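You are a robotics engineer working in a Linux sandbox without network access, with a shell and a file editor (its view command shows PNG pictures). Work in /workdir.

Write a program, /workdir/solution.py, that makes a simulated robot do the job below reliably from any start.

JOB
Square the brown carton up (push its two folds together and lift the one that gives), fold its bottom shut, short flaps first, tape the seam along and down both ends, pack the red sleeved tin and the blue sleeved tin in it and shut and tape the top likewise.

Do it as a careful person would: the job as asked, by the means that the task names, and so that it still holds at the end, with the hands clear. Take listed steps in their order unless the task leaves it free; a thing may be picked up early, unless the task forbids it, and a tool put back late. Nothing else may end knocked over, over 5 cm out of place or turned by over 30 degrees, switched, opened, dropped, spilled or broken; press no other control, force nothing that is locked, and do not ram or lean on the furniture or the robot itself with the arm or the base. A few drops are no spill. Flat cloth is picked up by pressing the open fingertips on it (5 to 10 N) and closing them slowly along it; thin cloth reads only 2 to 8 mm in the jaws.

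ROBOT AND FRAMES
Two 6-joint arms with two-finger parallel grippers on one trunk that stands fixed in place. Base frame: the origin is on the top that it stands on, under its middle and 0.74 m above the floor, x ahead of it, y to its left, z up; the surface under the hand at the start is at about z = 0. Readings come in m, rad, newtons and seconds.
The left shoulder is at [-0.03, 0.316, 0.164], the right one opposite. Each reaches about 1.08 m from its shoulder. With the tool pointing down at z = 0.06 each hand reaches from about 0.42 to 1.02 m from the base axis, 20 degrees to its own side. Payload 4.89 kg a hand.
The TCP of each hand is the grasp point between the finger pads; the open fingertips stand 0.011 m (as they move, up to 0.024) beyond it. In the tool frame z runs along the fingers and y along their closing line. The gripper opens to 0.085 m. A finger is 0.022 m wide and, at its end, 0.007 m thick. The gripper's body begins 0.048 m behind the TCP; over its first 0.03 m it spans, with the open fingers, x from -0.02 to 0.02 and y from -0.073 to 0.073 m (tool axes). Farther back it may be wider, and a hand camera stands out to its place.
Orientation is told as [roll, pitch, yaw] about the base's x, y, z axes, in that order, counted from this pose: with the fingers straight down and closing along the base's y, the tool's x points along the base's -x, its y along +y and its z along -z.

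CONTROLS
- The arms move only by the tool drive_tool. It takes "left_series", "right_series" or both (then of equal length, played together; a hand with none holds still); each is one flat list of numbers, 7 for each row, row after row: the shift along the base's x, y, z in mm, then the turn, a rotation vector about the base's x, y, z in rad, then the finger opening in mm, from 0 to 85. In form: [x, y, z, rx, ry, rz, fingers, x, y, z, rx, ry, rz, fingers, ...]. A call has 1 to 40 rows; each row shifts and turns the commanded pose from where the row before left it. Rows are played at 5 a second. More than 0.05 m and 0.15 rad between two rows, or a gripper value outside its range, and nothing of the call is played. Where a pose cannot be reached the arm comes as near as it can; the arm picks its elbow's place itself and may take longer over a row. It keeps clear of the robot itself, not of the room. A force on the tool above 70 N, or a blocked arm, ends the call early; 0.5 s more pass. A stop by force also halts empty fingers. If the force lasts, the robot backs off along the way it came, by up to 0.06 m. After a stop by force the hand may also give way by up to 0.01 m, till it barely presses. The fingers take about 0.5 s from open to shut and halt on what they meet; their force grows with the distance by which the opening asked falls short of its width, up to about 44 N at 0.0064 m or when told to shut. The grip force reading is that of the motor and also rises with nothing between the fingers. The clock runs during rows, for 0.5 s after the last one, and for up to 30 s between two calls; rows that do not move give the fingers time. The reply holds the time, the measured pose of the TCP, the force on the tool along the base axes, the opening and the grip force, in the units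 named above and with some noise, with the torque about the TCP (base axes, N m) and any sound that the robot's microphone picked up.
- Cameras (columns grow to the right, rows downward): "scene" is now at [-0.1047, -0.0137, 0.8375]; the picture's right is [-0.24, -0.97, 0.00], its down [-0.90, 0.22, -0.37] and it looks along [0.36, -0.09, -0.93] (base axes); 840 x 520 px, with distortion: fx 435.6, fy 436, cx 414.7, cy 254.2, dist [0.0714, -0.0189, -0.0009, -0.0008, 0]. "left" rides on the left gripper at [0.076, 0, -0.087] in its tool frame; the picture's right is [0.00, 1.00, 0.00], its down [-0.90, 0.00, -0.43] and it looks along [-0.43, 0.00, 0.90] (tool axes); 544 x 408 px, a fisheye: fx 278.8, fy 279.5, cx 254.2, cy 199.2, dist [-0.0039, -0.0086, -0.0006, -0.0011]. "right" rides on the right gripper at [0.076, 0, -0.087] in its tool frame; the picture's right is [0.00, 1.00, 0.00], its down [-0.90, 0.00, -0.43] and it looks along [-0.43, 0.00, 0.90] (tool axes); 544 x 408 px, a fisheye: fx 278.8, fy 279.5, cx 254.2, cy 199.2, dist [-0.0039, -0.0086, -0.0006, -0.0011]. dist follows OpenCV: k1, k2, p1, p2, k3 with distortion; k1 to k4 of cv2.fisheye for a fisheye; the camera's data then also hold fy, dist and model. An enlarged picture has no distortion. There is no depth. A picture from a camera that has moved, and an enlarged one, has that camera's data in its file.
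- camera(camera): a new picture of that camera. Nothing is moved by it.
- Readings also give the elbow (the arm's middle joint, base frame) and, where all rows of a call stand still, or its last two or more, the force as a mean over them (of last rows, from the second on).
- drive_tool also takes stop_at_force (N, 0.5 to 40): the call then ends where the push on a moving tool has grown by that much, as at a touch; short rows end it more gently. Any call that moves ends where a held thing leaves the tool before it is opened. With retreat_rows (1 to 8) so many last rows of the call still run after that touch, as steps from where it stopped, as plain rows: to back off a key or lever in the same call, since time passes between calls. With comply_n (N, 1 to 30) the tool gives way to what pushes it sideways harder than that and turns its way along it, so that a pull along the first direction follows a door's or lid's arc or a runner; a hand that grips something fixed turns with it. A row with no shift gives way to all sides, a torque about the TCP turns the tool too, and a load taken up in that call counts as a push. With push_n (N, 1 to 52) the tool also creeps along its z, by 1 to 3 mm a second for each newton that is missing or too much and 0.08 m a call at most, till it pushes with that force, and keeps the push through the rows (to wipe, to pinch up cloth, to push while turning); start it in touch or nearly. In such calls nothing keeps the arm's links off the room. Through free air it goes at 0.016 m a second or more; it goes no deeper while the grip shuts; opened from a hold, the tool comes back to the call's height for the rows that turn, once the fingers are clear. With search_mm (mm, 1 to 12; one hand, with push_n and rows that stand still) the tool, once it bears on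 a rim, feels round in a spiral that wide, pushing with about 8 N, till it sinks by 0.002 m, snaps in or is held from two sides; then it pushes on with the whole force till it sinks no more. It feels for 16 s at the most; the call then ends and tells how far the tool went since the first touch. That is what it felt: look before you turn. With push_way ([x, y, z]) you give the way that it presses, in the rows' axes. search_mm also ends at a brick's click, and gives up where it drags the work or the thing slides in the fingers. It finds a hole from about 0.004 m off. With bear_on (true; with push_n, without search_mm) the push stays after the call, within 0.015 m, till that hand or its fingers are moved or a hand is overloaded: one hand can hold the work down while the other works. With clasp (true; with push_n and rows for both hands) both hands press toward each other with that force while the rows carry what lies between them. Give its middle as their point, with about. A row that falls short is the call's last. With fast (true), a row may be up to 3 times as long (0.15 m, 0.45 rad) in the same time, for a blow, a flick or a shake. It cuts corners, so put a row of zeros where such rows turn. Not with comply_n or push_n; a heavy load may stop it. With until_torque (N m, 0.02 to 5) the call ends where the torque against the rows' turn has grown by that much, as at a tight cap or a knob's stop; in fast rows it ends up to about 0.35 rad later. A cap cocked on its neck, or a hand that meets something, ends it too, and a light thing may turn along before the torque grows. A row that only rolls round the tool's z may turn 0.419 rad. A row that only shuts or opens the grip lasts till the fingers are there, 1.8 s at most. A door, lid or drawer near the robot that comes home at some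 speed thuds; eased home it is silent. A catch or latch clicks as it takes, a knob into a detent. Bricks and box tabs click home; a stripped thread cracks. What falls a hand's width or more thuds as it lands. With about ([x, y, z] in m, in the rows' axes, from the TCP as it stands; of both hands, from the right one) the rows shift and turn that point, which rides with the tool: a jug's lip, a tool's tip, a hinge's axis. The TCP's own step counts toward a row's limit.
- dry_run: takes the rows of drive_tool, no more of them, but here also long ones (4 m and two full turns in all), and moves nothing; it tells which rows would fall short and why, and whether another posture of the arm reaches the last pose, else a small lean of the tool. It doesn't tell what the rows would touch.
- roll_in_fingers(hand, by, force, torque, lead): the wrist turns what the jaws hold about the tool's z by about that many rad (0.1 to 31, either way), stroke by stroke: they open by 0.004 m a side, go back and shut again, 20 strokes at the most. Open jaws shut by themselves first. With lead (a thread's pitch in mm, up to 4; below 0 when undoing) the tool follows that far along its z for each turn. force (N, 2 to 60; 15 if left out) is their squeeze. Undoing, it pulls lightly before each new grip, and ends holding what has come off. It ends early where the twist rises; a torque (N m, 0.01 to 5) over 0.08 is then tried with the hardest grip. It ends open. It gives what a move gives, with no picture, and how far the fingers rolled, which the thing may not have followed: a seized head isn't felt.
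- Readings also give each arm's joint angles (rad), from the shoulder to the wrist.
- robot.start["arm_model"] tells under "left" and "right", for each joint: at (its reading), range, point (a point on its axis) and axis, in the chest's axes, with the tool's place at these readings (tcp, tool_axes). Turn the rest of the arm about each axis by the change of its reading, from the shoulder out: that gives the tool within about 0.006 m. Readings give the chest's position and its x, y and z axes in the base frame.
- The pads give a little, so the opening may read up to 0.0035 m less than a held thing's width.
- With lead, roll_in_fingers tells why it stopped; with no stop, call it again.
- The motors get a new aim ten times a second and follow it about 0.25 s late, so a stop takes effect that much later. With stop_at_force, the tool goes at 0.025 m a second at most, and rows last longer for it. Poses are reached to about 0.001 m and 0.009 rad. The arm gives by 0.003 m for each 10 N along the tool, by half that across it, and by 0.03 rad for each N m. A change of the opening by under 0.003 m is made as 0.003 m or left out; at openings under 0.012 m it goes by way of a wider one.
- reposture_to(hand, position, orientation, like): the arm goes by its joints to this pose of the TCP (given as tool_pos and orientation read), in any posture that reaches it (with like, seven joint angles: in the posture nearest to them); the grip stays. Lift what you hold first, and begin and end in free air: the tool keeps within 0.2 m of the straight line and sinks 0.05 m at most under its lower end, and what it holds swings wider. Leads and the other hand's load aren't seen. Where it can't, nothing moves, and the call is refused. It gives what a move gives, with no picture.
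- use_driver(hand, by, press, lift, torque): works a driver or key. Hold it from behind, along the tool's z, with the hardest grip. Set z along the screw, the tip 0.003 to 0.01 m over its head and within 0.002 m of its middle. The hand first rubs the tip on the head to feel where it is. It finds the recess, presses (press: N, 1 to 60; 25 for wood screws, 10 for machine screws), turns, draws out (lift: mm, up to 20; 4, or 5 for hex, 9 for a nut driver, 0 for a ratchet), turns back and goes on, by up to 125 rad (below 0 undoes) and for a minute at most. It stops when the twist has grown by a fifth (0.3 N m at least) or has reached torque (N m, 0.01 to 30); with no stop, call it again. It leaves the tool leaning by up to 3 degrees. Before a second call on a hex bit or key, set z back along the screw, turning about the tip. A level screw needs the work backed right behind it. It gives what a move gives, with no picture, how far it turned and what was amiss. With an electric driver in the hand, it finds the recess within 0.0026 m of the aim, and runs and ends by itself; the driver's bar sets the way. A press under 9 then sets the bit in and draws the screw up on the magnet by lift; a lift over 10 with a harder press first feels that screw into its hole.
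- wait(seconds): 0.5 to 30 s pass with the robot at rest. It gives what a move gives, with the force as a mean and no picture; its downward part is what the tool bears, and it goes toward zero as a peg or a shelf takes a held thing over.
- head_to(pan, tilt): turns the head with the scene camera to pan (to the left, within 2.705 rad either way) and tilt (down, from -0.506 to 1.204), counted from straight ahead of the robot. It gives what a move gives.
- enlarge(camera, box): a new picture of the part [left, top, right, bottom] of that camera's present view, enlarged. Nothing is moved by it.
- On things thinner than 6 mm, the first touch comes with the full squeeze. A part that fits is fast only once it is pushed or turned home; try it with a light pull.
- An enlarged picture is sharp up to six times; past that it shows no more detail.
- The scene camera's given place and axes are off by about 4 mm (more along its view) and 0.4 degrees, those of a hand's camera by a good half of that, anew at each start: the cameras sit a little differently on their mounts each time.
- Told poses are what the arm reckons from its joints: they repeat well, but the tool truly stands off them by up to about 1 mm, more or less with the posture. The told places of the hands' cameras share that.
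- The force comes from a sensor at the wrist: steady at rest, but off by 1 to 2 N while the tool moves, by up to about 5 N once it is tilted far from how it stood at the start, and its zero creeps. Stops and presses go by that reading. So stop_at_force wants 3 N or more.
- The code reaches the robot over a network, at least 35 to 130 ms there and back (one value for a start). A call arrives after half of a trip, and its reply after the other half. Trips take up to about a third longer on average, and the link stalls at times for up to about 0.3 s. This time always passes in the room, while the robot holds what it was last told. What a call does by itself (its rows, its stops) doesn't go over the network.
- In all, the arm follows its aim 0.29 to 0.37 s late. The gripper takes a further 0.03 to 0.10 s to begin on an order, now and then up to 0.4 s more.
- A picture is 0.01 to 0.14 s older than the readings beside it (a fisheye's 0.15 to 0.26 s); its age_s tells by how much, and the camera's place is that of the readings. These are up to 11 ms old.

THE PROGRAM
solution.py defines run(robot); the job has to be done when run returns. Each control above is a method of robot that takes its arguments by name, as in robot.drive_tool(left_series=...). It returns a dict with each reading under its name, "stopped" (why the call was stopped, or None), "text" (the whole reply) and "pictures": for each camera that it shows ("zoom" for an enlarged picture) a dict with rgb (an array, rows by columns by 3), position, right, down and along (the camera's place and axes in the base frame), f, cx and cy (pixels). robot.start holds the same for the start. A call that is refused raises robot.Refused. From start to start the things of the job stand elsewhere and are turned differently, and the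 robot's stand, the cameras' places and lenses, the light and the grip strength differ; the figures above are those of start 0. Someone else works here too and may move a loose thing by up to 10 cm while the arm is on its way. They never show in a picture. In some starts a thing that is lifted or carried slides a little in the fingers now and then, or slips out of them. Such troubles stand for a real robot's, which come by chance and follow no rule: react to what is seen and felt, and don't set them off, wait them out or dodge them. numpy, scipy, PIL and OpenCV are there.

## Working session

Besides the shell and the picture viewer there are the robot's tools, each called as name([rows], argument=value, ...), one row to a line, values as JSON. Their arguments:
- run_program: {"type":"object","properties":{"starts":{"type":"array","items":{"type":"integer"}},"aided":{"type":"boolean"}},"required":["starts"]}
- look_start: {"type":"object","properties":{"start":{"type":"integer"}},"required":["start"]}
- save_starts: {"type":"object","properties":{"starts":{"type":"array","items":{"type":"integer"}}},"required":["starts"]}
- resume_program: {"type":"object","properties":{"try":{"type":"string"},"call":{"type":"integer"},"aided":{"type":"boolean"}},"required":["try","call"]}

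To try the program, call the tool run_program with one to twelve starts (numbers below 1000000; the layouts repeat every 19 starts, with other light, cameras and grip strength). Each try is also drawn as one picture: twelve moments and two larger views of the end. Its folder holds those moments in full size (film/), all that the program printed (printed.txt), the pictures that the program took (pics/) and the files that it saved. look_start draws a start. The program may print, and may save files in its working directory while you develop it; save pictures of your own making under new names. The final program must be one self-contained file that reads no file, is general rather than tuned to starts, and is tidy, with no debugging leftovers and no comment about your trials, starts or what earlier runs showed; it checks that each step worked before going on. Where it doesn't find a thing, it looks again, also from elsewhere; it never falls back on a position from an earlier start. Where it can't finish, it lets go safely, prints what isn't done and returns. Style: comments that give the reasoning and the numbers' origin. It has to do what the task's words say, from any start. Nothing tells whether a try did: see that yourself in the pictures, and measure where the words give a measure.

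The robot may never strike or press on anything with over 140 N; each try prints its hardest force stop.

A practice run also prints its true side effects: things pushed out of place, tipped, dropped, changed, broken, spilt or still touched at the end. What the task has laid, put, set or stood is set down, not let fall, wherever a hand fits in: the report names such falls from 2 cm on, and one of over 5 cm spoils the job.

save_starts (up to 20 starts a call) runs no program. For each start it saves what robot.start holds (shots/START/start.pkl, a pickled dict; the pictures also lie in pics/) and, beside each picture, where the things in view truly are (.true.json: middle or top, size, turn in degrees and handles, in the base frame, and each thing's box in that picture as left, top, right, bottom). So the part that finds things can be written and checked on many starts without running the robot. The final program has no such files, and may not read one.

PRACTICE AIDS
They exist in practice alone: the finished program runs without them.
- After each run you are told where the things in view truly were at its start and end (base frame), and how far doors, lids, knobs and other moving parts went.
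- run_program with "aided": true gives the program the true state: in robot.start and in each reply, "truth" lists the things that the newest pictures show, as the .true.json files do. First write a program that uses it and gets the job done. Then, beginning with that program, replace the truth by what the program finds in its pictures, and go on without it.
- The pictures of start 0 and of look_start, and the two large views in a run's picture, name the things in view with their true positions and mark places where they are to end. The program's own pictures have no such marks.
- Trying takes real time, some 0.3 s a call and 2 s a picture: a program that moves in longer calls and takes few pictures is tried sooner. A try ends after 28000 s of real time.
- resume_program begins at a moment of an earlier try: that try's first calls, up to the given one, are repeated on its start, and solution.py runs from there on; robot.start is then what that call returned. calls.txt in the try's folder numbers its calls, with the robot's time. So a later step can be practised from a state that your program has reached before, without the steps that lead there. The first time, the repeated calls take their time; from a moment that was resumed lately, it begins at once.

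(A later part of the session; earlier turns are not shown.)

```bash
cd /workdir && sed -n 520,980p src/e_job.py
```

```text
        if box.flat_ends != box.shut and shows_tape(close_up, box, -1, 0):
            with suppress(Trouble):   # without room for a look at the far wall, the rest has to do
                self.cell.begin(self.plan.peeking(box))
                if not shows_tape(self.eyes.hand_picture(self.left), box, 1):
                    return
            self.set_box(Box(box.frame, box.flat_ends))

    def check_in_place(self):
        """Look past the arms whether someone has moved the carton while they were on their way."""
        picture = self.eyes.glance()
        if self.box:
            box, score = find_box(picture, [self.box, *self.shapes])
            if score > BOX_FOUND + 0.05 and not is_near(box.frame, self.box.frame, 0.012, 6):
                self.set_box(box, *self.shapes)
                raise Trouble("the box is not where it was")
        else:
            place, score = find_again(picture, "carton", self.places)
            if score > FOUND and not is_near(place, self.places["carton"], 0.012, 4):
                self.set_place("carton", place)
                raise Trouble("the carton is not where it was")

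    def let_go(self):
        """After a mishap: free the hands, and set down what one of them still holds."""
        cell = self.cell
        for arm in cell.arms:
            arm.aim = arm.tool
            if arm.side not in self.held or abs(arm.width - WIDTHS[self.held[arm.side][0]]) > 0.007:
                self.open(arm, min(arm.width + 0.016, OPEN))
        with suppress(Trouble):
            self.check_in_place()
        cell.withdraw()
        for arm in [arm for arm in cell.arms if arm.side in self.held]:
            name, grip, origin = self.held[arm.side]
            spots = shifted(origin, np.array(sorted(product(sweep(-0.12, 0.12, 0.02), sweep(-0.12, 0.12, 0.02), [0]), key=np.linalg.norm)))
            room = np.minimum(self.plan.floor_room(spots, BALLS[name]), cell.rate(arm, [Move(reaching(spot, grip)) for spot in spots], arm.width))
            self.put(arm, spots[np.argmax(room > 0.004)])

    # ---- loose things

    def pick(self, arm, name, grips, spot=None):
        """Grip a loose thing by the best of the grips with which it can also be set down on `spot`."""
        cell, place = self.cell, self.places[name]
        moves = [Move(reaching(place, grip) + ([] if spot is None else reaching(spot, grip)), grip) for grip in grips]
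        move = cell.choose(arm, moves, JAWS[name], work=name)
        cell.begin(move)
        self.forget(name)   # it has to be searched for unless it shows here
        self.set_place(name, self.eyes.loose_thing(name, {**self.places, name: place}, arm))
        if not is_near(self.places[name], place, 0.02, 12):
            raise Trouble(f"the {name} is not where it was")
        above, tool, _ = reaching(self.places[name], move.way)
        cell.drive({arm: [above, drawn_back(tool, 0.05)]})
        cell.drive({arm: [tool]}, 0.006, guard=12)
        cell.grip(arm, SHUT)
        if abs(arm.width - WIDTHS[name]) > 0.007:
            raise Trouble(f"the fingers missed the {name}")
        return move.way

    def lift(self, arm, name, grip):
        self.held[arm.side], arm.load = (name, grip, self.places[name]), load_of(name, grip)
        self.forget(name)
        self.cell.drive({arm: [raised(arm.aim, 0.05)]}, 0.015)

    def open(self, arm, opening):
        self.held.pop(arm.side, None)
        arm.load = NO_LOAD
        self.cell.grip(arm, opening)

    def leave(self, arm, name, place):
        """Let go of a thing that is on the table, and draw the hand back."""
        self.open(arm, JAWS[name] if name == "gun" else arm.width + 0.016)
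        self.set_place(name, place)
        self.cell.drive({arm: [drawn_back(arm.aim, APPROACH)]}, 0.025)

    def put(self, arm, place):
        """Set a held thing down on the table."""
        name, grip, _ = self.held[arm.side]
        self.cell.travel(arm, raised(place @ grip, 0.05))
        self.cell.drive({arm: [raised(place @ grip, 0.025)]}, 0.02)
        self.cell.lower(arm, place @ grip, 15)
        self.leave(arm, name, place)

    def is_parked(self, name):
        return name in self.packed or name in self.parked and is_near(self.places[name], self.parked[name], 0.012, 10)

    def park_tins(self):
        """Move each tin that is in the way, or that the left hand cannot take as it has to for packing."""
        for name in sorted([name for name in TINS if not self.is_parked(name)], key=lambda name: -self.places[name][0, 3]):
            spots = self.plan.tin_spots(name, self.places[name], self.taping_site, self.reserved)
            if spots:
                move = self.plan.carrying(self.cell.arms, name, self.places[name], TIN_GRIPS, spots)
                self.lift(move.arm, name, self.pick(move.arm, name, TIN_GRIPS, move.way))
                self.put(move.arm, move.way)
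            self.parked[name] = self.places[name]

    def move_gun(self, spots):
        """The right hand takes the gun to one of the spots. It slides it if it can: lifted flat, the gun pivots in a weak grip."""
        spot = self.plan.carrying([self.right], "gun", self.places["gun"], FETCH_GRIPS, spots).way
        grip = self.pick(self.right, "gun", FETCH_GRIPS, spot)
        self.gun_home = self.places["gun"] if self.gun_home is None else self.gun_home
        way = self.plan.sliding(self.places["gun"], grip, spot)
        if way:
            self.cell.drive({self.right: way}, 0.015, 0.08)
            self.leave(self.right, "gun", spot)
        else:
            self.lift(self.right, "gun", grip)
            self.put(self.right, spot)

    def fetch_gun(self):
        self.move_gun([self.gun_spot])

    def return_gun(self):
        """Lay the gun back, as near to where it lay as the right arm has room."""
        steps = sorted(product((0, 0.015, -0.015), (0, 0.015, -0.015), (0, 10, -10)), key=np.count_nonzero)
        self.move_gun(shifted(self.gun_home, np.array(steps)))

    # ---- making room

    def survey(self):
        for name, place in self.eyes.survey().items():
            self.set_place(name, place)

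    def choose_sites(self):
        """Decide where each step is done. The tins are left out of that: they will make way."""
        plan, gun = self.plan, self.places["gun"]
        with plan.supposing(without=["carton", *TINS]):
            self.taping_site, taping = plan.taping_site(gun)
            (self.turning_site, self.sense), turning = plan.turning_site(self.taping_site)
            (self.squaring_site, self.slide), squaring = plan.squaring_site(self.places["carton"], self.taping_site)
            # If it can, the gun stays on its spot between the two tapings. Else it goes back while the box is turned over.
            with suppress(Trouble):
                handing = plan.handing_over(self.taping_site, gun, swept(*taping[:-1], *turning))
                if handing.room > min(ENOUGH, taping[-1].room):
                    self.gun_stays, taping[-1] = True, handing
        self.gun_spot, self.reserved = taping[-1].way, swept(*taping, *turning, *squaring)

    @staticmethod
    def will_do(place, site, moves_of):
        """Whether a place is the site, or near it with room for the moves that are to be made there."""
        with suppress(Trouble):
            return is_at(place, site) or is_near(place, site, 0.025, 10) and least_room(*moves_of()) > 0.006

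    def carton_is_placed(self):
        flat = self.places.get("carton")
        return self.box or self.will_do(flat, self.squaring_site, lambda: self.plan.erecting(flat, self.slide, self.taping_site))

    def drag_carton(self):
        """Slide the flat carton to the squaring site."""
        cell, move = self.cell, self.plan.dragging(self.places["carton"], self.squaring_site)
        arm, poses = move.arm, move.poses
        cell.begin(move)
        self.check_in_place()
        unloaded = arm.force
        cell.drive({arm: [raised(poses[1], 0.002)]}, 0.015)
        cell.press(arm, -Z, 18, 0.0003, unloaded)
        sunk = arm.aim[2, 3] - poses[1][2, 3]
        self.set_place("carton", self.squaring_site)
        cell.drive({arm: [raised(tool, sunk) for tool in poses[1:-1]]}, 0.012, 0.05, settle=True)
        cell.drive({arm: poses[-1:]}, 0.02)

    def box_is_placed(self):
        return self.will_do(self.box.ground(), self.taping_site, lambda: self.plan.closing(self.box))

    def steer(self):
        """Slide the standing box to the taping site, or half way there if no hand has room for all of it."""
        cell, box, goal = self.cell, self.box, self.taping_site
        if box.upper_end in box.flat_ends:   # no flap stands up to take it by
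            return self.clasp(self.plan.rolling(box, Y, 0, goal))
        try:
            move = self.plan.steering(box, goal)
        except Trouble:
            goal = blend(box.ground(), goal, 0.5)
            move = self.plan.steering(box, goal)
        cell.begin(move)
        self.check_in_place()
        self.pinch(move)
        self.set_box(box.but(frame=goal @ inverse(box.ground()) @ box.frame), box)
        cell.play([move], 2, -1, 0.01, 0.06)
        cell.grip(move.arm, 0.02)
        cell.play([move], -1, None, 0.02)

    def pinch(self, move):
        """Go to a move's second pose and grip a flap there; in two steps, so that the box is not jerked."""
        self.cell.play([move], 1, 2, 0.008, guard=6)
        self.cell.grip(move.arm, 0.012)
        self.cell.grip(move.arm, SHUT)
        if not 0.001 < move.arm.width < 0.007:
            raise Trouble("the fingers missed the flap")

    # ---- squaring and turning

    def square(self):
        """Push the folds together, lift the one that gives, and fold it past square so that it stays."""
        cell, left, right = self.cell, self.left, self.right
        flat, first = (self.box.frame @ inverse(lying_box(np.eye(4)).frame), self.box.angle) if self.box else (self.places["carton"], 2)
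        slide = 0 if self.box else self.slide   # a carton that has stayed half open is finished where it is
        slid = flat @ pose(X * slide)

        def arc(frame, start, end, gap, lift):
            return [giving_fold_hand(frame, angle, gap, lift) for angle in sweep(start, end, 5)]

        fixed, giving = self.plan.squaring(flat, slide, first)
        with self.plan.supposing(without=["carton", "box"]):
            cell.choose_pair([fixed], 0.05, [giving], 0.05, "carton")
        cell.begin(fixed, giving)
        self.check_in_place()
        cell.drive({left: [fixed_fold_hand(flat, 0.012)], right: arc(flat, first, first, 0.012, -0.0007)}, 0.008, guard=15, settle=True)
        unloaded, box = right.force, lying_box(slid)
        self.set_box(box, *[box.but(angle=angle) for angle in range(84, 10, -6)])
        cell.drive({left: [fixed_fold_hand(flat, -0.002)], right: arc(flat, first, first, -0.002, -0.0007)}, 0.002, settle=True)
        if first < 15:   # from about 12 N on, the fold rises with the fingertips
            cell.press(right, -flat[:3, 0], 16, 0.0004, unloaded)
            squeeze = (right.aim - giving_fold_hand(flat, first, 0, -0.0007))[:3, 3] @ flat[:3, 0]
            cell.drive({right: arc(flat, first, 15, squeeze, -0.0007)}, 0.003, settle=True)
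            if (right.force - unloaded) @ flat[:3, 0] < 5:
                raise Trouble("the fingertips slipped off the fold")
        start = np.clip(first, 30, 75)
        cell.drive({right: arc(flat, start, max(start, 60), -0.002, 0.001)}, 0.008)
        cell.drive({left: [fixed_fold_hand(slid, -0.002)], right: [pose((slid - flat)[:3, 3]) @ right.aim]}, 0.008)
        # The left fingers lean out of the rising wall's way; then the right ones, which now sit in the
        # notch of their fold, hold the box down alone.
        cell.drive({left: [fixed_fold_hand(slid, 0.003, 0.0095, 25)], right: arc(slid, max(start, 65), 90, 0, -0.001)}, 0.012)
        cell.drive({right: arc(slid, 90, 90, 0, -0.005)}, 0.002)
        cell.drive({left: [fixed_fold_hand(slid, 0.015, 0.012, 25), fixed.poses[-1]]}, 0.015)
        cell.fold_back(left)
        # The creases spring back by about 45 degrees, less the longer they are held.
        cell.drive({right: [giving_fold_hand(slid, angle, 0, -0.004 * (135 - angle) / 45) for angle in sweep(95, 135, 5)]}, 0.01)
        cell.wait(5)
        cell.drive({right: arc(slid, 130, 80, 0, 0.001) + arc(slid, 80, 80, 0.02, 0.04)}, 0.012)

    def roll(self, axis, sense, start, end):
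        """Roll the box a quarter turn, on its way to `end`; if there is more room for that, shift it to `start` first."""
        is_away = (np.abs(shift_to(self.box, axis, start)) > [0.012, 0.012, 5]).any()
        ways = [(sense, end), (0, start)][:1 + is_away]
        self.clasp(self.plan.best(ways, lambda way: self.plan.rolling(self.box, axis, *way), "to clasp the box")[1])

    def clasp(self, pair):
        """Take the box between both hands and carry it through their moves."""
        cell, box = self.cell, self.box
        cell.begin(*pair)
        self.check_in_place()
        cell.play(pair, 1, 2, 0.02, settle=True)
        unloaded = self.left.force - self.right.force
        cell.play(pair, 2, 3, 0.003, settle=True)
        if (self.left.force - self.right.force - unloaded) @ unit((self.left.tool - self.right.tool)[:3, 3]) / 2 < 1.5:
            raise Trouble("the hands missed the box")
        self.set_box(box.but(frame=pair[0].way), box)
        for first, last, step in ((3, -3, 0.015), (-3, -2, 0.003), (-2, -1, 0.005), (-1, None, 0.02)):
            cell.play(pair, first, last, step)

    def stand_bottom_up(self):
        start = lying_box(self.squaring_site @ pose(X * self.slide))
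        self.roll(X, -1, start.frame, half_way(start, self.taping_site))

    def lay_on_end(self):
        self.roll(Y, self.sense * np.sign(self.box.frame[:3, 0] @ self.turning_site[:3, 0]), self.turning_site, self.turning_site)

    def stand_upright(self):
        self.roll(Y, np.sign(self.box.frame[2, 0]), self.turning_site, self.turning_site)

    # ---- flaps

    def fold_short_flaps(self):
        """Fold the short flaps well past flat; they spring back to about 65 degrees."""
        cell, box, pair = self.cell, self.box, self.plan.short_folding(self.box)
        cell.begin(*pair)
        self.check_in_place()
        cell.play(pair, 1, 2, 0.008, guard=6)
        self.set_box(box.but(folded=(65, 65, 0, 0)), box)
        cell.play(pair, 2, -3, 0.006)
        cell.wait(2)
        cell.play(pair, -3, None, 0.015)

    def fold_long_flaps(self):
        """Fold the long flaps over the short ones; they spring back to about 52 degrees.

        A long flap would jam on the edge of a short one that stands up, so the right hand holds both
        short flaps down until a long one covers them. Its crease takes more force than the table's
        friction holds, so the left hand pinches that flap and turns it, which also keeps the box in place.
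        """
        cell, box, left, right = self.cell, self.box, self.left, self.right
        pinch, hold, first, second = self.plan.long_folding(box)
        cell.begin(pinch, hold)
        self.check_in_place()
        self.pinch(pinch)
        cell.drive({right: [raised(hold.poses[1], 0.045)]}, 0.02)
        cell.lower(right, hold.poses[1], 15)
        self.shapes = [box.but(folded=box.folded[:2] + (52, 52))]
        cell.play([pinch], 2, -3, 0.006, 0.07)
        cell.play([hold], 0, 1, 0.02)
        for move in first, second:
            cell.begin(move, staying=cell.other(move.arm))
            unloaded = move.arm.force
            cell.play([move], 1, 2, 0.02)
            cell.play([move], 2, -3, 0.005, guard=15)
            cell.press(move.arm, -Z, 10, 0.0003, unloaded)
            if move is first:
                cell.play([pinch], -3, -1, 0.006, 0.07)
                cell.grip(left, 0.02)
                cell.play([pinch], -1, None, 0.015)
        cell.play([first, second], -3, None, 0.015)

    # ---- tape

    def tape(self):
        """One strip up the near end wall, along the seam and down the far end wall, cut there."""
        cell, box, left, right = self.cell, self.box, self.left, self.right
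        ground, top, spot = box.ground(), box.top(), self.places["gun"]
        wall, over = OUTER[0] + ROLLER_RADIUS, top + ROLLER_RADIUS
        _, ahead, behind = self.plan.taping(box, TAPING_GRIP)
        grip = self.pick(left, "gun", [TAPING_GRIP])
        self.lift(left, "gun", grip)

        def tool(along, height, tilt, push=0 * Z):
            """The tool pose for the roller there, advanced by as much as arm and grip give under `push`."""
            gun = ground @ gun_pose(along, height, tilt)
            lever, push = apply(gun, ROLLER) - apply(gun, grip[:3, 3]), ground[:3, :3] @ push
            return pose(0.0003 * push + 0.04 * np.cross(np.cross(lever, push), lever)) @ gun @ grip

        def roller():
            return apply(inverse(ground) @ left.tool @ inverse(grip), ROLLER)

        def stroke(way, *stations):
            """Roll through stations (along, height, tilt, force), pressing that way; return the aim's last offset."""
            offset, direction = np.eye(4), ground[:3, :3] @ way
            for *where, force in stations:
                goal = tool(*where, force * way)
                cell.drive({left: [offset @ goal]}, 0.005, settle=True)
                cell.press(left, direction, force, (goal - tool(*where))[:3, 3] @ direction / force, unloaded)
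                offset = pose((left.aim - goal)[:3, 3])
            return offset

        def hold_down(move):
            free = right.force
            cell.drive({right: [raised(move.poses[1], -0.004)]}, 0.008, settle=True)
            cell.press(right, -Z, 16, 0.0003, free)

        cell.begin(ahead)
        self.check_in_place()
        hold_down(ahead)
        cell.travel(left, tool(-wall - 0.04, top - LEG, START_TILT), staying=right)
        grip = self.eyes.grip_on_gun(left, grip)
        self.held["left"] = "gun", grip, spot
        if not is_near(grip, TAPING_GRIP, 0.012, 6):
            raise Trouble("the gun has slid in the fingers")
        cell.drive({left: [tool(-wall - 0.015, top - LEG - 0.002, START_TILT)]}, 0.008, settle=True)
        self.shapes = [box.but(folded=box.folded[:2] + (angle, angle)) for angle in (90, 52)]
        unloaded, cell.heard = left.force, ""
        # The tape takes from 4 N on. The grip bears 0.9 N m, which sets the forces that go with each tilt.
        stroke(X, *[(-wall, top - depth, START_TILT, 5.7) for depth in (LEG + 0.002, 0.03, 0.006)])
        ground = ground @ pose(X * (roller()[0] + wall - 0.002))   # where the wall was felt; the pads gave 2 mm
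        cell.drive({left: [tool(-wall + 0.009, over + 0.004, START_TILT), tool(-0.095, over + 0.004, START_TILT)]}, 0.003)
        offset = stroke(-Z, (-0.095, over, START_TILT, 11), (-0.07, over, START_TILT + 5, 11))
        if "rip" not in cell.heard:
            raise Trouble("no tape is coming off the roll")
        grip = pose(-X * offset[2, 3]) @ grip   # the hand sits that much nearer the nose than it seemed
        cell.play([ahead], 0, 1, 0.02)
        cell.fold_back(right)
        offset = stroke(-Z, (-0.05, over, 16, 11), (-0.02, over, 24, 10), (0.02, over, 32, 9), (0.06, over, 40, 8))
        cell.blocks["box"] = box.body()
        cell.begin(behind, staying=left)
        hold_down(behind)
        # Pushed down on the edge, the roller would wedge there and shove the box, so it goes round it free.
        cell.drive({left: [offset @ tool(0.098, over, END_TILT, -7 * Z), tool(wall - 0.007, over - 0.003, END_TILT),
                           tool(wall + 0.001, over - 0.009, END_TILT), tool(wall + 0.002, top - 0.012, END_TILT)]}, 0.004)
        offset = stroke(-X, *[(wall, top - depth, END_TILT, 5.5) for depth in (0.012, 0.03, LEG)])
        for tilt in sweep(46, CUT_TILT, 2):   # standing the gun up brings its blade to the tape
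            cell.drive({left: [offset @ tool(wall, top - LEG, tilt, -4.7 * X)]}, 0.005, 0.03)
            if "snap" in cell.heard:
                break
        cell.drive({left: [tool(wall + 0.03, top - LEG, tilt)]}, 0.008)
        cell.play([behind], 0, 1, 0.02)
        cell.blocks["box"] = box.blocks()
        self.put(left, spot)

    # ---- packing

    def pack(self, name, corner):
        """Lay a tin lengthwise in one half of the box."""
        cell, left = self.cell, self.left
        above, inside, aside, down, *shove = self.plan.packing(self.box, corner).poses
        self.lift(left, name, self.pick(left, name, PACKING_GRIPS))
        cell.travel(left, above)
        self.check_in_place()
        cell.drive({left: [inside, aside]}, 0.008, 0.05, guard=8)
        cell.lower(left, down, 12)
        self.open(left, left.width + 0.008)
        cell.drive({left: [aside]}, 0.015)
        if name == TINS[0]:   # only with this one against the wall is there room for the fingers round the other
            cell.grip(left, SHUT)
            cell.drive({left: shove}, 0.008, 0.04, guard=10)
        cell.drive({left: [inside, above]}, 0.015, 0.08)

    # ---- the whole

    def steps(self):
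        """Each step's name and stages. A stage is a test and the action that makes it hold; the last one is the step itself."""
        tins = (lambda: all(map(self.is_parked, TINS))), self.park_tins
        gun = (lambda: is_near(self.places["gun"], self.gun_spot, 0.015, 10) and self.gun_home is not None), self.fetch_gun
        gun_back = (lambda: is_near(self.places["gun"], self.gun_home, 0.03, 18)), self.return_gun
        gun_aside = (lambda: self.gun_stays and gun[0]() or gun_back[0]()), self.return_gun
        ready = tins, (self.box_is_placed, self.steer), gun

        def closing(name, end):
            return [(f"fold the {name}'s short flaps", *ready, (lambda: min(self.box.folded[:2]) > 45, self.fold_short_flaps)),
                    (f"fold the {name}'s long flaps", *ready, (lambda: min(self.box.folded[2:]) > 40, self.fold_long_flaps)),
                    (f"tape the {name}", *ready, (lambda: end in self.box.shut, self.tape))]

        def packing(name, corner):
            return f"pack the {name}", *ready, (lambda: name in self.packed, partial(self.pack, name, corner))

        return [("square the carton", tins, (self.carton_is_placed, self.drag_carton), (lambda: self.box and self.box.angle > 80, self.square)),
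                ("stand it bottom up", tins, (lambda: self.box.upper_end == -1, self.stand_bottom_up)),
                *closing("bottom", -1),
                ("turn the box over", tins, gun_aside, (lambda: self.box.upper_end > -1, self.lay_on_end), (lambda: self.box.upper_end == 1, self.stand_upright)),
                packing("red tin", 1), packing("blue tin", -1),
                *closing("top", 1),
                ("put the tape gun back", gun_back)]

    def accomplish(self, stages):
        """Act on the first stage that does not hold and look at the outcome, until the last one holds.

        A preparation that will not come right is left at that: the step may have room all the same.
        """
        tries = Counter()
        while not stages[-1][0]():
            action = next((action for holds, action in stages if tries[action] < TRIES and not holds()), None)
            if action is None:
                raise Trouble(f"it did not work in {TRIES} tries")
            tries[action] += 1
            self.attempt(action)

    def attempt(self, action):
        """Act and look at the outcome. After a mishap in either, let go and look again."""
        for _ in range(TRIES):
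            try:
                action()
                return self.look_around()
            except (Trouble, self.cell.robot.Refused) as trouble:
                print(f"Letting go and looking again: {trouble}.")
                action = self.let_go
        raise Trouble("the mishaps do not end")


def run(robot):
    job = Job(robot)
    steps = job.steps()
    try:
        job.survey()
        job.choose_sites()
        while steps:
            job.accomplish(steps[0][1:])
            print(f"Done: {steps.pop(0)[0]}.")
    except (Trouble, robot.Refused) as trouble:
        print(f"Giving up: {trouble}. Not done: {', '.join(step[0] for step in steps)}.")
        with suppress(Trouble, robot.Refused):
            job.let_go()
            job.cell.fold_back(*job.cell.arms)
```

```bash
cd /workdir && cat src/b_arm.py
```

```text
# ------------------------------------------------------------------------------------------- arms

SHUT, OPEN = 0.0, 0.085
NO_LOAD = np.zeros((0, 4))
TOOL_DOWN = np.diag([-1.0, 1.0, -1.0])   # the tool's axes where roll, pitch and yaw read zero

# The right arm's lengths and ranges, as in the robot's arm_model; the left one is its mirror image.
SHOULDER = np.array([0.06, -0.42, 0.164])
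UPPER_ARM, FOREARM, SIDE_STEP, WRIST, HAND = 0.425, 0.392, 0.134, 0.1, 0.242
JOINT_LOW = np.array([-2.967, -1.658, 0.035, -1.152, 0.25, -3.054])   # 5th: off the wrist's singularity
JOINT_HIGH = np.array([2.967, 1.955, 2.862, 4.765, 2.89, 3.054])
FOLDED_BACK = np.array([0.1, -0.8, 1.9, 1.6, 2.1, 0.0])   # out of the scene camera's view of the table

# An arm as capsules: base, shoulder, upper arm, elbow, forearm, three wrist parts, the gripper's
# links, its fingertips, the camera and the block opposite it. Against the room each is a row of balls.
RADII = np.array([0.06, 0.06, 0.05, 0.055, 0.038, 0.04, 0.04, 0.04, 0.024, 0.012, 0.02, 0.026])
LINKS, FINGERS = 8, 9
BALL_COUNTS = [2, 2, 8, 3, 9, 4, 4, 4, 5, 4, 2, 1]
BALL_PART = np.repeat(np.arange(len(RADII)), BALL_COUNTS)
BALL_SHARE = np.concatenate([np.linspace(0, 1, count) for count in BALL_COUNTS])[:, None]
# Parts that can meet, with the gap at which the controller starts to hold them apart.
PAIR_A, PAIR_B, PAIR_GAP = map(np.array, zip(
    *[(a, b, 0.038 if a < LINKS else 0.032 if a == LINKS else 0.022) for a in range(5, 12) for b in range(3)],
    *[(a, b, 0.03) for a in range(7, 12) for b in (3, 4)], (4, 0, 0.03), (4, 1, 0.03)))
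PADDING = np.where(BALL_PART < LINKS, 0.018, 0.0025)   # against the other arm; the grippers may come nearer
# The head's post, its foot and its bracket, as capsules.
POST_FROM = np.array([[0, 0, 0.1], [0, 0, 0], [0.05, 0, 0.09]])
POST_TO = np.array([[-0.12, 0, 0.8], [0, 0, 0.05], [-0.06, 0, 0.09]])
POST_RADII = np.array([0.03, 0.055, 0.03])
MOUNTS = [(pose(foot * (X + Y)), np.array([half, half, 0.02]))   # where the post and the arms stand on the table
          for foot, half in ((0 * Z, 0.05), (SHOULDER, 0.06), (SHOULDER * [1, -1, 1], 0.06))]


def fingertip(rotation, opening, towards):
    """In the tool frame, the point of the fingertips that lies farthest in a direction."""
    reach = np.interp(opening, [0, 0.03, 0.05, 0.07, 0.085], [0.024, 0.0236, 0.0215, 0.017, 0.011])
    corners = np.array([[x, side * (opening / 2 + y), reach]
                        for x in (-0.011, 0.011) for y in (0, 0.007) for side in (1, -1)])
    along = corners @ rotation.T @ towards
    return corners[along > along.max() - 1e-4].mean(0)


def touching(point, rotation, opening, towards):
    """The tool pose whose fingertips, pushing in a direction, just touch a point."""
    return placed(fingertip(rotation, opening, towards), point, rotation)


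def leaning(away, lean, camera):
    """A hand that comes from above, its wrist leant in the direction `away`, its camera on one side."""
    return axes(-Z * cos(lean) - away * sin(lean), camera)


class Arm:
    """One arm: its geometry, its last readings and what it was last told."""

    def __init__(self, side):
        self.side = side
        self.mirror = np.diag([1, -1 if side == "left" else 1, 1, 1.0])
        self.aim = None             # the commanded pose; rows are steps from it
        self.opening = OPEN
        self.load = NO_LOAD         # what the hand holds, as balls in the tool frame

    def read(self, reply):
        def reading(name):
            return np.array(reply[f"{self.side}_{name}"])

        self.tool = pose(reading("tool_pos"), Rotation.from_euler("xyz", reading("orientation")).as_matrix() @ TOOL_DOWN)
        self.joints = np.delete(reading("joint angles"), 2)   # the third of the seven is a dummy
        self.force, self.torque, self.width = reading("wrist_force"), reading("wrist_torque"), reading("grip_width")

    def solve(self, tools):
        """Joint angles for tool poses (elbow up, wrist unflipped), and which of the poses are in reach."""
        tools = self.mirror @ tools @ self.mirror
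        x, z = tools[..., :3, 0], tools[..., :3, 2]
        wrist = tools[..., :3, 3] - HAND * z - SHOULDER
        radius = norm(wrist[..., :2])
        pan = wrapped(np.arctan2(wrist[..., 1], wrist[..., 0]) - np.arcsin(np.minimum(SIDE_STEP / radius, 1)), 2 * np.pi)
        ahead = np.stack([np.cos(pan), np.sin(pan), 0 * pan], -1)
        bend = np.arccos(np.clip(dot(z, np.cross(Z, ahead)), -1, 1))
        pitch = np.arctan2(-dot(z, ahead), -z[..., 2])
        link = ahead * np.cos(pitch)[..., None] - Z * np.sin(pitch)[..., None]
        out, up = dot(wrist - WRIST * link, ahead), (wrist - WRIST * link)[..., 2]
        cosine = (out ** 2 + up ** 2 - UPPER_ARM ** 2 - FOREARM ** 2) / (2 * UPPER_ARM * FOREARM)
        elbow = np.arccos(np.clip(cosine, -1, 1))
        lift = np.arctan2(out, up) - np.arctan2(FOREARM * np.sin(elbow), UPPER_ARM + FOREARM * np.cos(elbow))
        middle = (JOINT_LOW[3] + JOINT_HIGH[3]) / 2
        nod = middle + wrapped(lift + elbow - pitch - middle, 2 * np.pi)
        roll = np.arctan2(dot(np.cross(x, link), z), -dot(link, x))
        return np.stack([pan, lift, elbow, nod, bend, roll], -1), (radius > SIDE_STEP) & (np.abs(cosine) < 1)

    def shape(self, joints, opening=OPEN):
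        """The tool poses at these joint angles, and both ends of each capsule."""
        pan, lift, elbow, nod, bend, roll = (joints[..., k, None] for k in range(6))
        ahead = X * np.cos(pan) + Y * np.sin(pan)
        aside = np.cross(Z, ahead)
        upper = Z * np.cos(lift) + ahead * np.sin(lift)
        fore = Z * np.cos(lift + elbow) + ahead * np.sin(lift + elbow)
        pitch = lift + elbow - nod
        link = ahead * np.cos(pitch) - Z * np.sin(pitch)
        z = aside * np.cos(bend) - (Z * np.cos(pitch) + ahead * np.sin(pitch)) * np.sin(bend)
        x = -link * np.cos(roll) - np.cross(z, link) * np.sin(roll)
        base = SHOULDER + 0 * ahead
        knee = base + 0.007 * aside + UPPER_ARM * upper
        first = knee + FOREARM * fore
        second = first + (SIDE_STEP - 0.007) * aside
        third = second + WRIST * link
        tools = np.zeros(joints.shape[:-1] + (4, 4))
        tools[..., :3, :], tools[..., 3, 3] = np.stack([x, np.cross(z, x), z, third + HAND * z], -1), 1
        tip = opening / 2 + 0.003
        capsules = [(base - 0.1 * Z, base + 0.02 * Z), (base + 0.038 * aside, base + 0.158 * aside),
                    (base + 0.138 * aside, base + 0.138 * aside + 0.4 * upper),
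                    (knee + 0.02 * aside, knee + 0.14 * aside), (knee + 0.01 * fore, knee + 0.39 * fore),
                    (first - 0.02 * aside, first + 0.12 * aside), (second - 0.01 * link, second + 0.11 * link),
                    (third - 0.02 * z, third + 0.11 * z)]
        capsules += [(apply(tools, a), apply(tools, b)) for a, b in (
            ([0, -0.05, -0.05], [0, 0.05, -0.05]), ([0, -tip, 0.002], [0, tip, 0.002]),
            ([0.05, 0, -0.112], [0.083, 0, -0.1]), ([-0.04, 0, -0.103], [-0.04, 0, -0.103]))]
        starts, ends = (np.stack(points, -2) @ self.mirror[:3, :3] for points in zip(*capsules))
        return self.mirror @ tools @ self.mirror, starts, ends

    def body(self, joints, opening, load):
        """The arm with its load as balls, and its room from its own parts, the post and its joints' ends."""
        tools, a, b = self.shape(joints, opening)
        own = segment_distance(a[..., PAIR_A, :], b[..., PAIR_A, :], a[..., PAIR_B, :], b[..., PAIR_B, :])
        own = (own - RADII[PAIR_A] - RADII[PAIR_B] - PAIR_GAP).min(-1)
        centres = np.concatenate([a[..., BALL_PART, :] * (1 - BALL_SHARE) + b[..., BALL_PART, :] * BALL_SHARE,
                                  apply(tools, load[:, :3])], -2)
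        radii = np.concatenate([RADII[BALL_PART], load[:, 3]]) + 0 * centres[..., 0]
        post = segment_distance(centres[..., None, :], centres[..., None, :], POST_FROM, POST_TO) - POST_RADII
        limits = np.minimum(joints - JOINT_LOW, JOINT_HIGH - joints).min(-1) * 0.2   # 0.05 rad counts as 1 cm
        # The arm's own shape is known better than the room's, so a third of the room will do there.
        room = np.minimum(np.minimum(3 * own, limits), (post.min(-1) - radii).min(-1))
        return np.concatenate([centres, radii[..., None]], -1), room

    def balls(self):
        return self.body(self.joints, self.width, self.load)[0]


def room_between(balls, others):
    """For each set of one arm's balls, its room from the other arm's. Balls beyond the arm's own are its load."""
    return ball_distance(*(part + np.pad(PADDING, (0, part.shape[-2] - len(PADDING)), "edge")[:, None] * [0, 0, 0, 1] for part in (balls, others)))


class Move:
    """One way to do something with one hand: the tool's poses, and whatever names that way."""

    def __init__(self, poses, way=None):
        self.poses, self.way = list(poses), way
        self.arm = self.opening = self.balls = self.room = None   # known once it has been rated
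        self.moved = NO_LOAD   # the balls of a thing that it moves along


MAP_LOW, MAP_STEP, MAP_SHAPE = np.array([-0.2, -1.2]), 0.005, (190, 380)   # the table map's corner, cell, x by y
CLUTTER_HEIGHT = 0.06   # other things on the bench, leaflets apart, are no taller
ENOUGH, PLENTY = 0.012, 0.02   # room with which to stop searching, and beyond which a move gets no better


def map_value(table_map, points):
    cell = np.clip(np.rint((points[..., :2] - MAP_LOW) / MAP_STEP).astype(int), 0, np.array(MAP_SHAPE) - 1)
    return table_map[cell[..., 0], cell[..., 1]]


def map_of(balls):
    """Each map cell's distance from where these balls come low enough to meet a thing on the table; below 0 there."""
    taken = np.zeros(MAP_SHAPE, np.uint8)
    for x, y, z, radius in balls[balls[:, 2] - balls[:, 3] < CLUTTER_HEIGHT]:
        across = max(0.012, np.sqrt(radius ** 2 - max(z - CLUTTER_HEIGHT, 0) ** 2))
        cv2.circle(taken, np.rint(([x, y] - MAP_LOW) / MAP_STEP).astype(int)[::-1].tolist(), round(across / MAP_STEP), 1, -1)
    taken = cv2.morphologyEx(taken, cv2.MORPH_CLOSE, np.ones((7, 7)))   # the balls sample the moves with gaps
    return (distance_transform_edt(taken == 0) - distance_transform_edt(taken)) * MAP_STEP


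class Cell:
    """Both arms in their room: chooses among moves, finds ways and drives."""

    def __init__(self, robot):
        self.robot = robot
        self.left, self.right = self.arms = Arm("left"), Arm("right")
        self.blocks = {"mounts": MOUNTS}      # by name, lists of (pose, half sizes) to keep clear of
        self.clutter = np.zeros(MAP_SHAPE)    # each map cell's distance from anything but bare table
        self.heard = ""
        self.note(robot.start)
        for arm in self.arms:
            arm.aim = arm.tool

    def note(self, reply):
        for arm in self.arms:
            arm.read(reply)
        self.heard += str(reply.get("heard") or "")

    def other(self, arm):
        return self.right if arm is self.left else self.left

    def room_at(self, balls, skip=()):
        """Each ball's room from the clutter and from all blocks but those named."""
        centres = balls[..., :3]
        room = np.hypot(map_value(self.clutter, centres), np.maximum(centres[..., 2] - CLUTTER_HEIGHT, 0))
        for name, blocks in self.blocks.items():
            for block in () if name in skip else blocks:
                room = np.minimum(room, block_distance(centres, *block))
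        return room - balls[..., 3]

    def arm_room(self, arm, joints, opening, load, work=None):
        """An arm's balls and least room at these joint angles; its gripper and load may touch `work`."""
        balls, own = arm.body(joints, opening, load)
        part = np.concatenate([BALL_PART, np.full(len(load), FINGERS)])
        room = self.room_at(balls, [work])
        room = np.where(part == FINGERS, room + 0.01, np.minimum(room, balls[..., 2] - balls[..., 3] + 0.01))
        for block in self.blocks.get(work, ()):   # the work's place is known well, so less room will do
            near = block_distance(balls[..., :3], *block) - balls[..., 3] + 0.01
            room = np.where((part == LINKS) | (part == FINGERS), room, np.minimum(room, near))
        return balls, np.minimum(own, room[..., part > 1].min(-1))   # base and shoulder cannot give way

    def rate(self, arm, moves, opening, load=NO_LOAD, work=None, beside=None):
        """Note each move's least room and the arm's balls along it, and return the rooms.

        `beside` are the other arm's balls meanwhile; without them it counts as folded back.
        """
        if not moves:
            return np.zeros(0)
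        joints, reached = arm.solve(np.array([move.poses for move in moves]))
        balls, room = self.arm_room(arm, joints, opening, load, work)
        smooth = np.abs(np.diff(joints, axis=1)).max((1, 2), initial=0) < 2.5   # no joint has to go round
        room = np.where(reached.all(1) & smooth, room.min(1), -1)
        beside = self.other(arm).body(FOLDED_BACK, OPEN, NO_LOAD)[0] if beside is None else beside
        if len(beside) and (room > 0).any():
            room[room > 0] = np.minimum(room[room > 0], room_between(balls[room > 0], beside))
        for move, move.balls, move.room in zip(moves, balls, room):
            move.arm, move.opening = arm, opening
        return room

    @staticmethod
    def merit(room):
        """Room counts up to PLENTY; earlier moves in a list are liked a little better."""
        return np.where(room > 0, np.minimum(room, PLENTY) - np.linspace(0, 0.006, len(room)), -np.inf)

    def choose(self, arm, moves, opening, load=NO_LOAD, work=None, beside=None):
        """The roomiest of the moves."""
        room = self.rate(arm, moves, opening, load, work, beside)
        if not (room > 0).any():
            raise Trouble(f"the {arm.side} arm has no room to work on the {work}")
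        return moves[self.merit(room).argmax()]

    def choose_pair(self, left_moves, left_opening, right_moves, right_opening, work):
        """The roomiest pair of moves for both hands at once."""
        left_merit = self.merit(self.rate(self.left, left_moves, left_opening, work=work, beside=NO_LOAD))
        right_room = self.rate(self.right, right_moves, right_opening, work=work, beside=NO_LOAD)
        rights = [move for move in right_moves if move.room > 0]
        best, pair = -np.inf, None
        for k in np.argsort(-left_merit)[:12] if rights else ():
            room = np.minimum(right_room[right_room > 0], left_moves[k].room)
            room = np.minimum(room, room_between(np.array([move.balls for move in rights]), left_moves[k].balls))
            merit = self.merit(room) - 0.006 * k / len(left_moves)
            if merit.max() > best:
                best, pair, least = merit.max(), (left_moves[k], rights[merit.argmax()]), room[merit.argmax()]
        if pair is None:
            raise Trouble(f"the arms have no room to work on the {work} together")
        pair[0].room = pair[1].room = least
        return pair

    def drive(self, paths, step=0.045, swing=0.14, guard=None, settle=False):
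        """Take hands through lists of poses in step, at most `step` m and `swing` rad a row.

        With `guard` (N) an unexpected touch ends the move. `settle` ends it with still rows, so
        that the force is read as a mean.
        """
        rows = {arm: [arm.aim] for arm in paths}
        for k in range(max(map(len, paths.values()))):
            goals = {arm: path[min(k, len(path) - 1)] for arm, path in paths.items()}
            count = int(max((apart(rows[arm][-1], goal) / np.array([step, swing])).max()
                            for arm, goal in goals.items()) - 1e-6) + 1
            for arm, goal in goals.items():
                rows[arm] += [blend(rows[arm][-1], goal, (n + 1) / count) for n in range(count)]
        series = {}
        for arm, poses in rows.items():
            poses += poses[-1:] * 3 * settle
            series[arm] = np.array([[*(b[:3, 3] - a[:3, 3]) * 1000, *twist(a, b), arm.opening * 1000]
                                    for a, b in zip(poses, poses[1:])])
        for first in range(0, max(map(len, series.values())), 40):
            call = {f"{arm.side}_series": part[first:first + 40].ravel().tolist() for arm, part in series.items()}
            reply = self.robot.drive_tool(**call, **({"stop_at_force": guard} if guard else {}))
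            self.note(reply)
            for arm, poses in rows.items():
                arm.aim = poses[min(first + 40, len(poses) - 1)]
                short, cut_off = apart(arm.aim, arm.tool)[0], f"{arm.side} hand out of reach" in reply["text"]
                if reply["stopped"] or cut_off:
                    arm.aim = arm.tool   # after either, the controller goes on from where the tool is
                if short > (0.004 if cut_off else 0.02) and not reply["stopped"]:
                    raise Trouble(f"the {arm.side} arm fell short")
            if "left the tool" in str(reply["stopped"]) and not any(len(arm.load) for arm in paths):
                # Card that both fingers only pushed on can count as held; that is no reason to stop.
                row = first + int(re.search(r"row (\d+)", reply["stopped"])[1])
                return self.drive({arm: poses[row:] for arm, poses in rows.items()}, step, swing, guard, settle)
            if reply["stopped"]:
                raise Trouble(f"a move was stopped ({reply['stopped']})")

    def grip(self, arm, opening):
        arm.opening = opening
        self.drive({arm: [arm.aim]}, settle=True)

    def wait(self, seconds):
        self.note(self.robot.wait(seconds=seconds))

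    def press(self, arm, direction, force, give, unloaded):
        """Creep until the tool pushes with `force` N; it yields by `give` m per N; `unloaded` reads as none."""
        for _ in range(8):
            missing = force - (unloaded - arm.force) @ direction
            if abs(missing) < 0.7 + 0.1 * force:
                return
            self.drive({arm: [pose(direction * np.clip(missing * give, -0.006, 0.006)) @ arm.aim]}, 0.003, settle=True)
        raise Trouble(f"the {arm.side} hand found nothing to press on")

    def lower(self, arm, goal, guard):
        """Go down to a pose, or to a touch up to 15 mm short of it: what a hand holds may have slid."""
        try:
            self.drive({arm: [goal]}, 0.005, guard=guard)
        except Trouble:
            if apart(arm.tool, goal)[0] > 0.015:
                raise

    def withdraw(self):
        """Take the hands off whatever they are at: steep or loaded ones straight up, others back along themselves."""
        paths = {}
        for arm in self.arms:
            way = Z if len(arm.load) or arm.tool[2, 2] < -cos(20) else -arm.tool[:3, 2]
            moves = [Move([pose(way * distance) @ arm.aim]) for distance in (0, 0.04, 0.08, 0.14, 0.2)]
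            paths[arm] = moves[np.minimum(self.rate(arm, moves, arm.width, arm.load, beside=NO_LOAD), PLENTY).argmax()].poses
        with suppress(Trouble):   # what counts is that the way on is found from wherever they get to
            self.drive(paths, 0.015)

    def way_to(self, arm, goal, opening):
        """Tool poses that take an arm through free air to the joint angles `goal`."""
        other = self.other(arm).balls()

        def clearance(joints):
            balls, room = self.arm_room(arm, joints, max(opening, arm.width), arm.load)
            # A wrist over its own base would leave the first joint's angle open for the controller.
            reach = (UPPER_ARM * np.sin(joints[:, 1]) + FOREARM * np.sin(joints[:, 1] + joints[:, 2])
                     + WRIST * np.cos(joints[:, 1] + joints[:, 2] - joints[:, 3]))
            return np.min([room, room_between(balls, other), reach - 0.05], 0)

        if clearance(goal[None])[0] < -0.012:
            raise Trouble(f"the {arm.side} arm's goal is not free")
        corners = find_path(clearance, arm.joints, goal, np.full(6, 0.7), 0.018)
        poses = [arm.tool]
        for a, b in zip(corners, corners[1:]):
            fine = arm.shape(np.linspace(a, b, int(np.abs(b - a).max() / 0.01) + 2))[0]
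            for this, following in zip(fine, fine[1:]):
                if (apart(poses[-1], following) > np.array([0.044, 0.135])).any():
                    poses.append(this)
            poses += [fine[-1]] * 2   # a still row keeps the arm from cutting the corner
        return poses[1:]

    def travel(self, arm, goal, opening=None, staying=None):
        """Go through free air to a tool pose. The other arm makes way first, unless it is staying."""
        if staying is None:
            self.fold_back(self.other(arm))
        arm.opening = arm.opening if opening is None else opening
        poses = self.way_to(arm, arm.solve(goal)[0], arm.opening)
        # Counting the rows from where the tool is, rather than from its aim, cancels the arm's sag.
        arm.aim = arm.tool
        self.drive({arm: poses[:-1] + [goal]})
        arm.aim = arm.tool

    def begin(self, *moves, staying=None):
        """Bring the hands to the first poses of their moves."""
        for move in moves:
            self.travel(move.arm, move.poses[0], move.opening, staying)
            staying = move.arm

    def play(self, moves, first, last, *pace, **options):
        """Drive the poses from `first` up to `last` of one move, or of two together."""
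        self.drive({move.arm: move.poses[first:last] for move in moves}, *pace, **options)

    def fold_back(self, *arms):
        """Take arms out of the way and out of the scene camera's view."""
        for arm in sorted(arms, key=lambda arm: -arm.tool[2, 3]):
            if np.abs(arm.joints - FOLDED_BACK)[:5].max() > 0.1:
                # The hand is rolled so that its load hangs lowest, where the weight does not twist it in the fingers.
                goals = FOLDED_BACK + sweep(-2.8, 2.8, 0.2)[:, None] * np.eye(6)[5] if len(arm.load) else FOLDED_BACK[None]
                poses = self.way_to(arm, goals[apply(arm.shape(goals)[0], arm.load[:, :3])[..., 2].sum(-1).argmin()], arm.opening)
                arm.aim = arm.tool
                self.drive({arm: poses})
```

```bash
cd /workdir && OMP_NUM_THREADS=1 python dev/build.py dev && cat dev/spy.py | head -80
```

```text
# ---- dev: logging
import time as _time, json as _json, traceback as _tb, pickle as _pickle
np.set_printoptions(precision=4,suppress=True,linewidth=200)
_LOG=open('log.txt','a',buffering=1)
def log(*a): print(*a,file=_LOG)
def _mm(f): p=table_place(f); return '(%.0f %.0f %.1f)'%(p[0]*1000,p[1]*1000,p[2])
REPLAY={}
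class Spy:
    def __init__(s,robot): s.robot=robot; s.start=robot.start; s.Refused=robot.Refused; s.n=globals().get('CALL0',0); s.truth={}; s.cell=None; s.t=0; s.new={}; s.last={k:v for k,v in robot.start.items() if k!='pictures'}
    def __getattr__(s,name):
        def f(**kw):
            debug=kw.pop('debug',False)
            if s.n+1 in REPLAY:
                was,r=REPLAY[s.n+1]; assert was==name,(s.n+1,was,name)
            else: r=getattr(s.robot,name)(**kw)
            s.n+=1; s.t=r.get('time',s.t)
            keep={k:v for k,v in r.items() if k!='pictures' or (name in('camera','enlarge') and not debug and globals().get('KEEP',True))}
            with open('replies.pkl','ab') as g: _pickle.dump((s.n,name,keep),g)
            if 'left_tool_pos' in r: s.last={k:v for k,v in r.items() if k!='pictures'}
            if name in('camera','enlarge'): s.new={}
            for t in r.get('truth') or (): s.truth[t['name']]=t; s.new[t['name']]=t
            fr=[x for x in _tb.extract_stack() if x.name not in('_run_code','_run_module_as_main','run_path','_run_module_code','f','drive','play','run','<lambda>','w','<module>','accomplish','attempt','_press')][-2:]
            o='%d %s t=%.0f'%(s.n,'/'.join('%s:%d'%(x.name,x.lineno) for x in fr),s.t)
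            if name in('camera','enlarge'):
                with open('truth.jsonl','a') as g: g.write(_json.dumps({'call':s.n,'cam':kw['camera'] if name=='camera' else 'zoom','truth':r.get('truth'),'q':[a.joints.tolist() for a in s.cell.arms],'w':[float(a.width) for a in s.cell.arms],'corr':s.job.eyes.mount.tolist(),'box':None if s.job.box is None else _bx(s.job.box),'shapes':[_bx(b) for b in s.job.shapes],'by':[x.name for x in _tb.extract_stack()][-6:-1],'held':{k:(v[0],v[1].tolist()) for k,v in s.job.held.items()},'places':{n:p.tolist() for n,p in s.job.places.items()},'step':s.step})+'\n')
                log(o,name,kw['camera'])
            elif name in('drive_tool','wait'):
                for h in [k[:-7] for k in kw if k.endswith('series')] or ['left','right']:
                    o+=' |%s p%s F%s M%s w%.1f'%(h[0],np.round(np.array(r[h+'_tool_pos'])*1000).astype(int).tolist(),r[h+'_wrist_force'],r[h+'_wrist_torque'],r[h+'_grip_width']*1000)
                if r.get('heard'): o+=' H:'+str(r['heard'])[:60]
                if r['stopped']: o+=' STOP '+str(r['stopped'])[:90]
                if 'out of reach' in r['text']: o+=' REACH '+[l for l in r['text'].split('\n') if 'out of reach' in l][0][-110:]
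                log(o.replace(', ',','))
            return r
        return f
def _true(spy,name):
    n,d={'carton':('brown carton',0),'gun':('red tape gun',0),'red tin':('red sleeved tin',90),'blue tin':('blue sleeved tin',90)}[name]
    t=spy.new.get(n); return '-' if t is None else _mm(on_table(*t['centre'][:2],t['yaw']+d))
def _wrap(cls,name,show):
    g=getattr(cls,name)
    def w(*a,**k):
        r=g(*a,**k); show(r,*a); return r
    setattr(cls,name,w)
_find=find
def find(picture,name,near=None):
    r=_find(picture,name,near); log('  find',name,'-' if r[0] is None else _mm(r[0]),'%.2f'%r[1],'true',_true(SPY,name)); return r
def _bx(b): return [b.frame.tolist(),[int(x) for x in b.shut],[float(x) for x in b.folded],float(b.angle)]
def _ub(v): return Box(np.array(v[0]),tuple(v[1]),tuple(v[2]),v[3])
_wrap(Eyes,'flat_carton',lambda r,s,p: log('  carton',_mm(r),'true',_true(SPY,'carton')))
_fa=find_again
def find_again(picture,name,places):
    r=_fa(picture,name,places)
    if r[1]<0.5 or not is_near(r[0],places[name],0.005,3): log('  again',name,_mm(r[0]),'%.2f'%r[1],'was',_mm(places[name]),'true',_true(SPY,name))
    return r
def _showbox(b):
    T=SPY.new; f=b.frame; t=T.get('brown carton'); i=T.get('brown carton inside'); tr=None; ax=0 if abs(f[2,0])<0.5 else 1
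    if i is not None and abs(f[2,2])>0.9: tr=np.array(i['top'][:2]),i['yaw']
    elif t is not None: tr=(np.array(t['centre'])-turn(Z,wrapped(t['yaw']-heading(f[:3,ax]),90))@f[:3,:3]@[0,0.077,0])[:2],t['yaw']
    return '(%.0f %.0f %.1f) up%d %s a%.0f'%(f[0,3]*1000,f[1,3]*1000,heading(f[:3,ax]),b.upper_end,[round(x) for x in b.folded],b.angle)+('' if tr is None else ' err(%.0f %.0f %.1f)'%(*(f[:2,3]-tr[0])*1000,wrapped(heading(f[:3,ax])-tr[1],90)))
def _flaps(): return ' '.join('%s=%.0f'%(''.join(w[0] for w in k.split()[2:4]),t['now']) for k,t in sorted(SPY.new.items()) if 'now' in t and 'carton' in k)
_fb=find_box
def find_box(picture,shapes):
    r=_fb(picture,shapes); log('  find_box',_showbox(r[0]),'%.2f'%r[1]); return r
_wrap(Eyes,'box',lambda r,*a: log('  BOX',_showbox(r[0]),_flaps()))
_wrap(Eyes,'tins_in',lambda r,*a: log('  TINS IN',r,[(k[:4],t['centre'],t['yaw']) for k,t in SPY.new.items() if 'sleeved' in k]))
_wrap(Eyes,'grip_on_gun',lambda r,s,a,g: log('  GUN IN HAND roller off',(apply(g@inverse(r),ROLLER)-ROLLER)*1000,'pitch %.1f'%np.degrees(twist(r,g)[1])))
_st=shows_tape
def shows_tape(p,b,*e):
    r=_st(p,b,*e); log('  TAPE',e,r); return r
_w=Cell.press
def _press(s,arm,direction,*a):
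    _w(s,arm,direction,*a); j=SPY.job
    if len(arm.load): log('      roller',np.round(apply(inverse(j.box.ground())@s.left.tool@inverse(j.held['left'][1]),ROLLER)*1000,1),'F',np.round(j.box.ground()[:3,:3].T@(s.left.force-a[-1]),1))
Cell.press=_press
_b=Cell.begin
def _begin(c,*moves,**k): log('  rooms',[round(m.room*1000) for m in moves]); _b(c,*moves,**k)
Cell.begin=_begin
_init=Trouble.__init__
```

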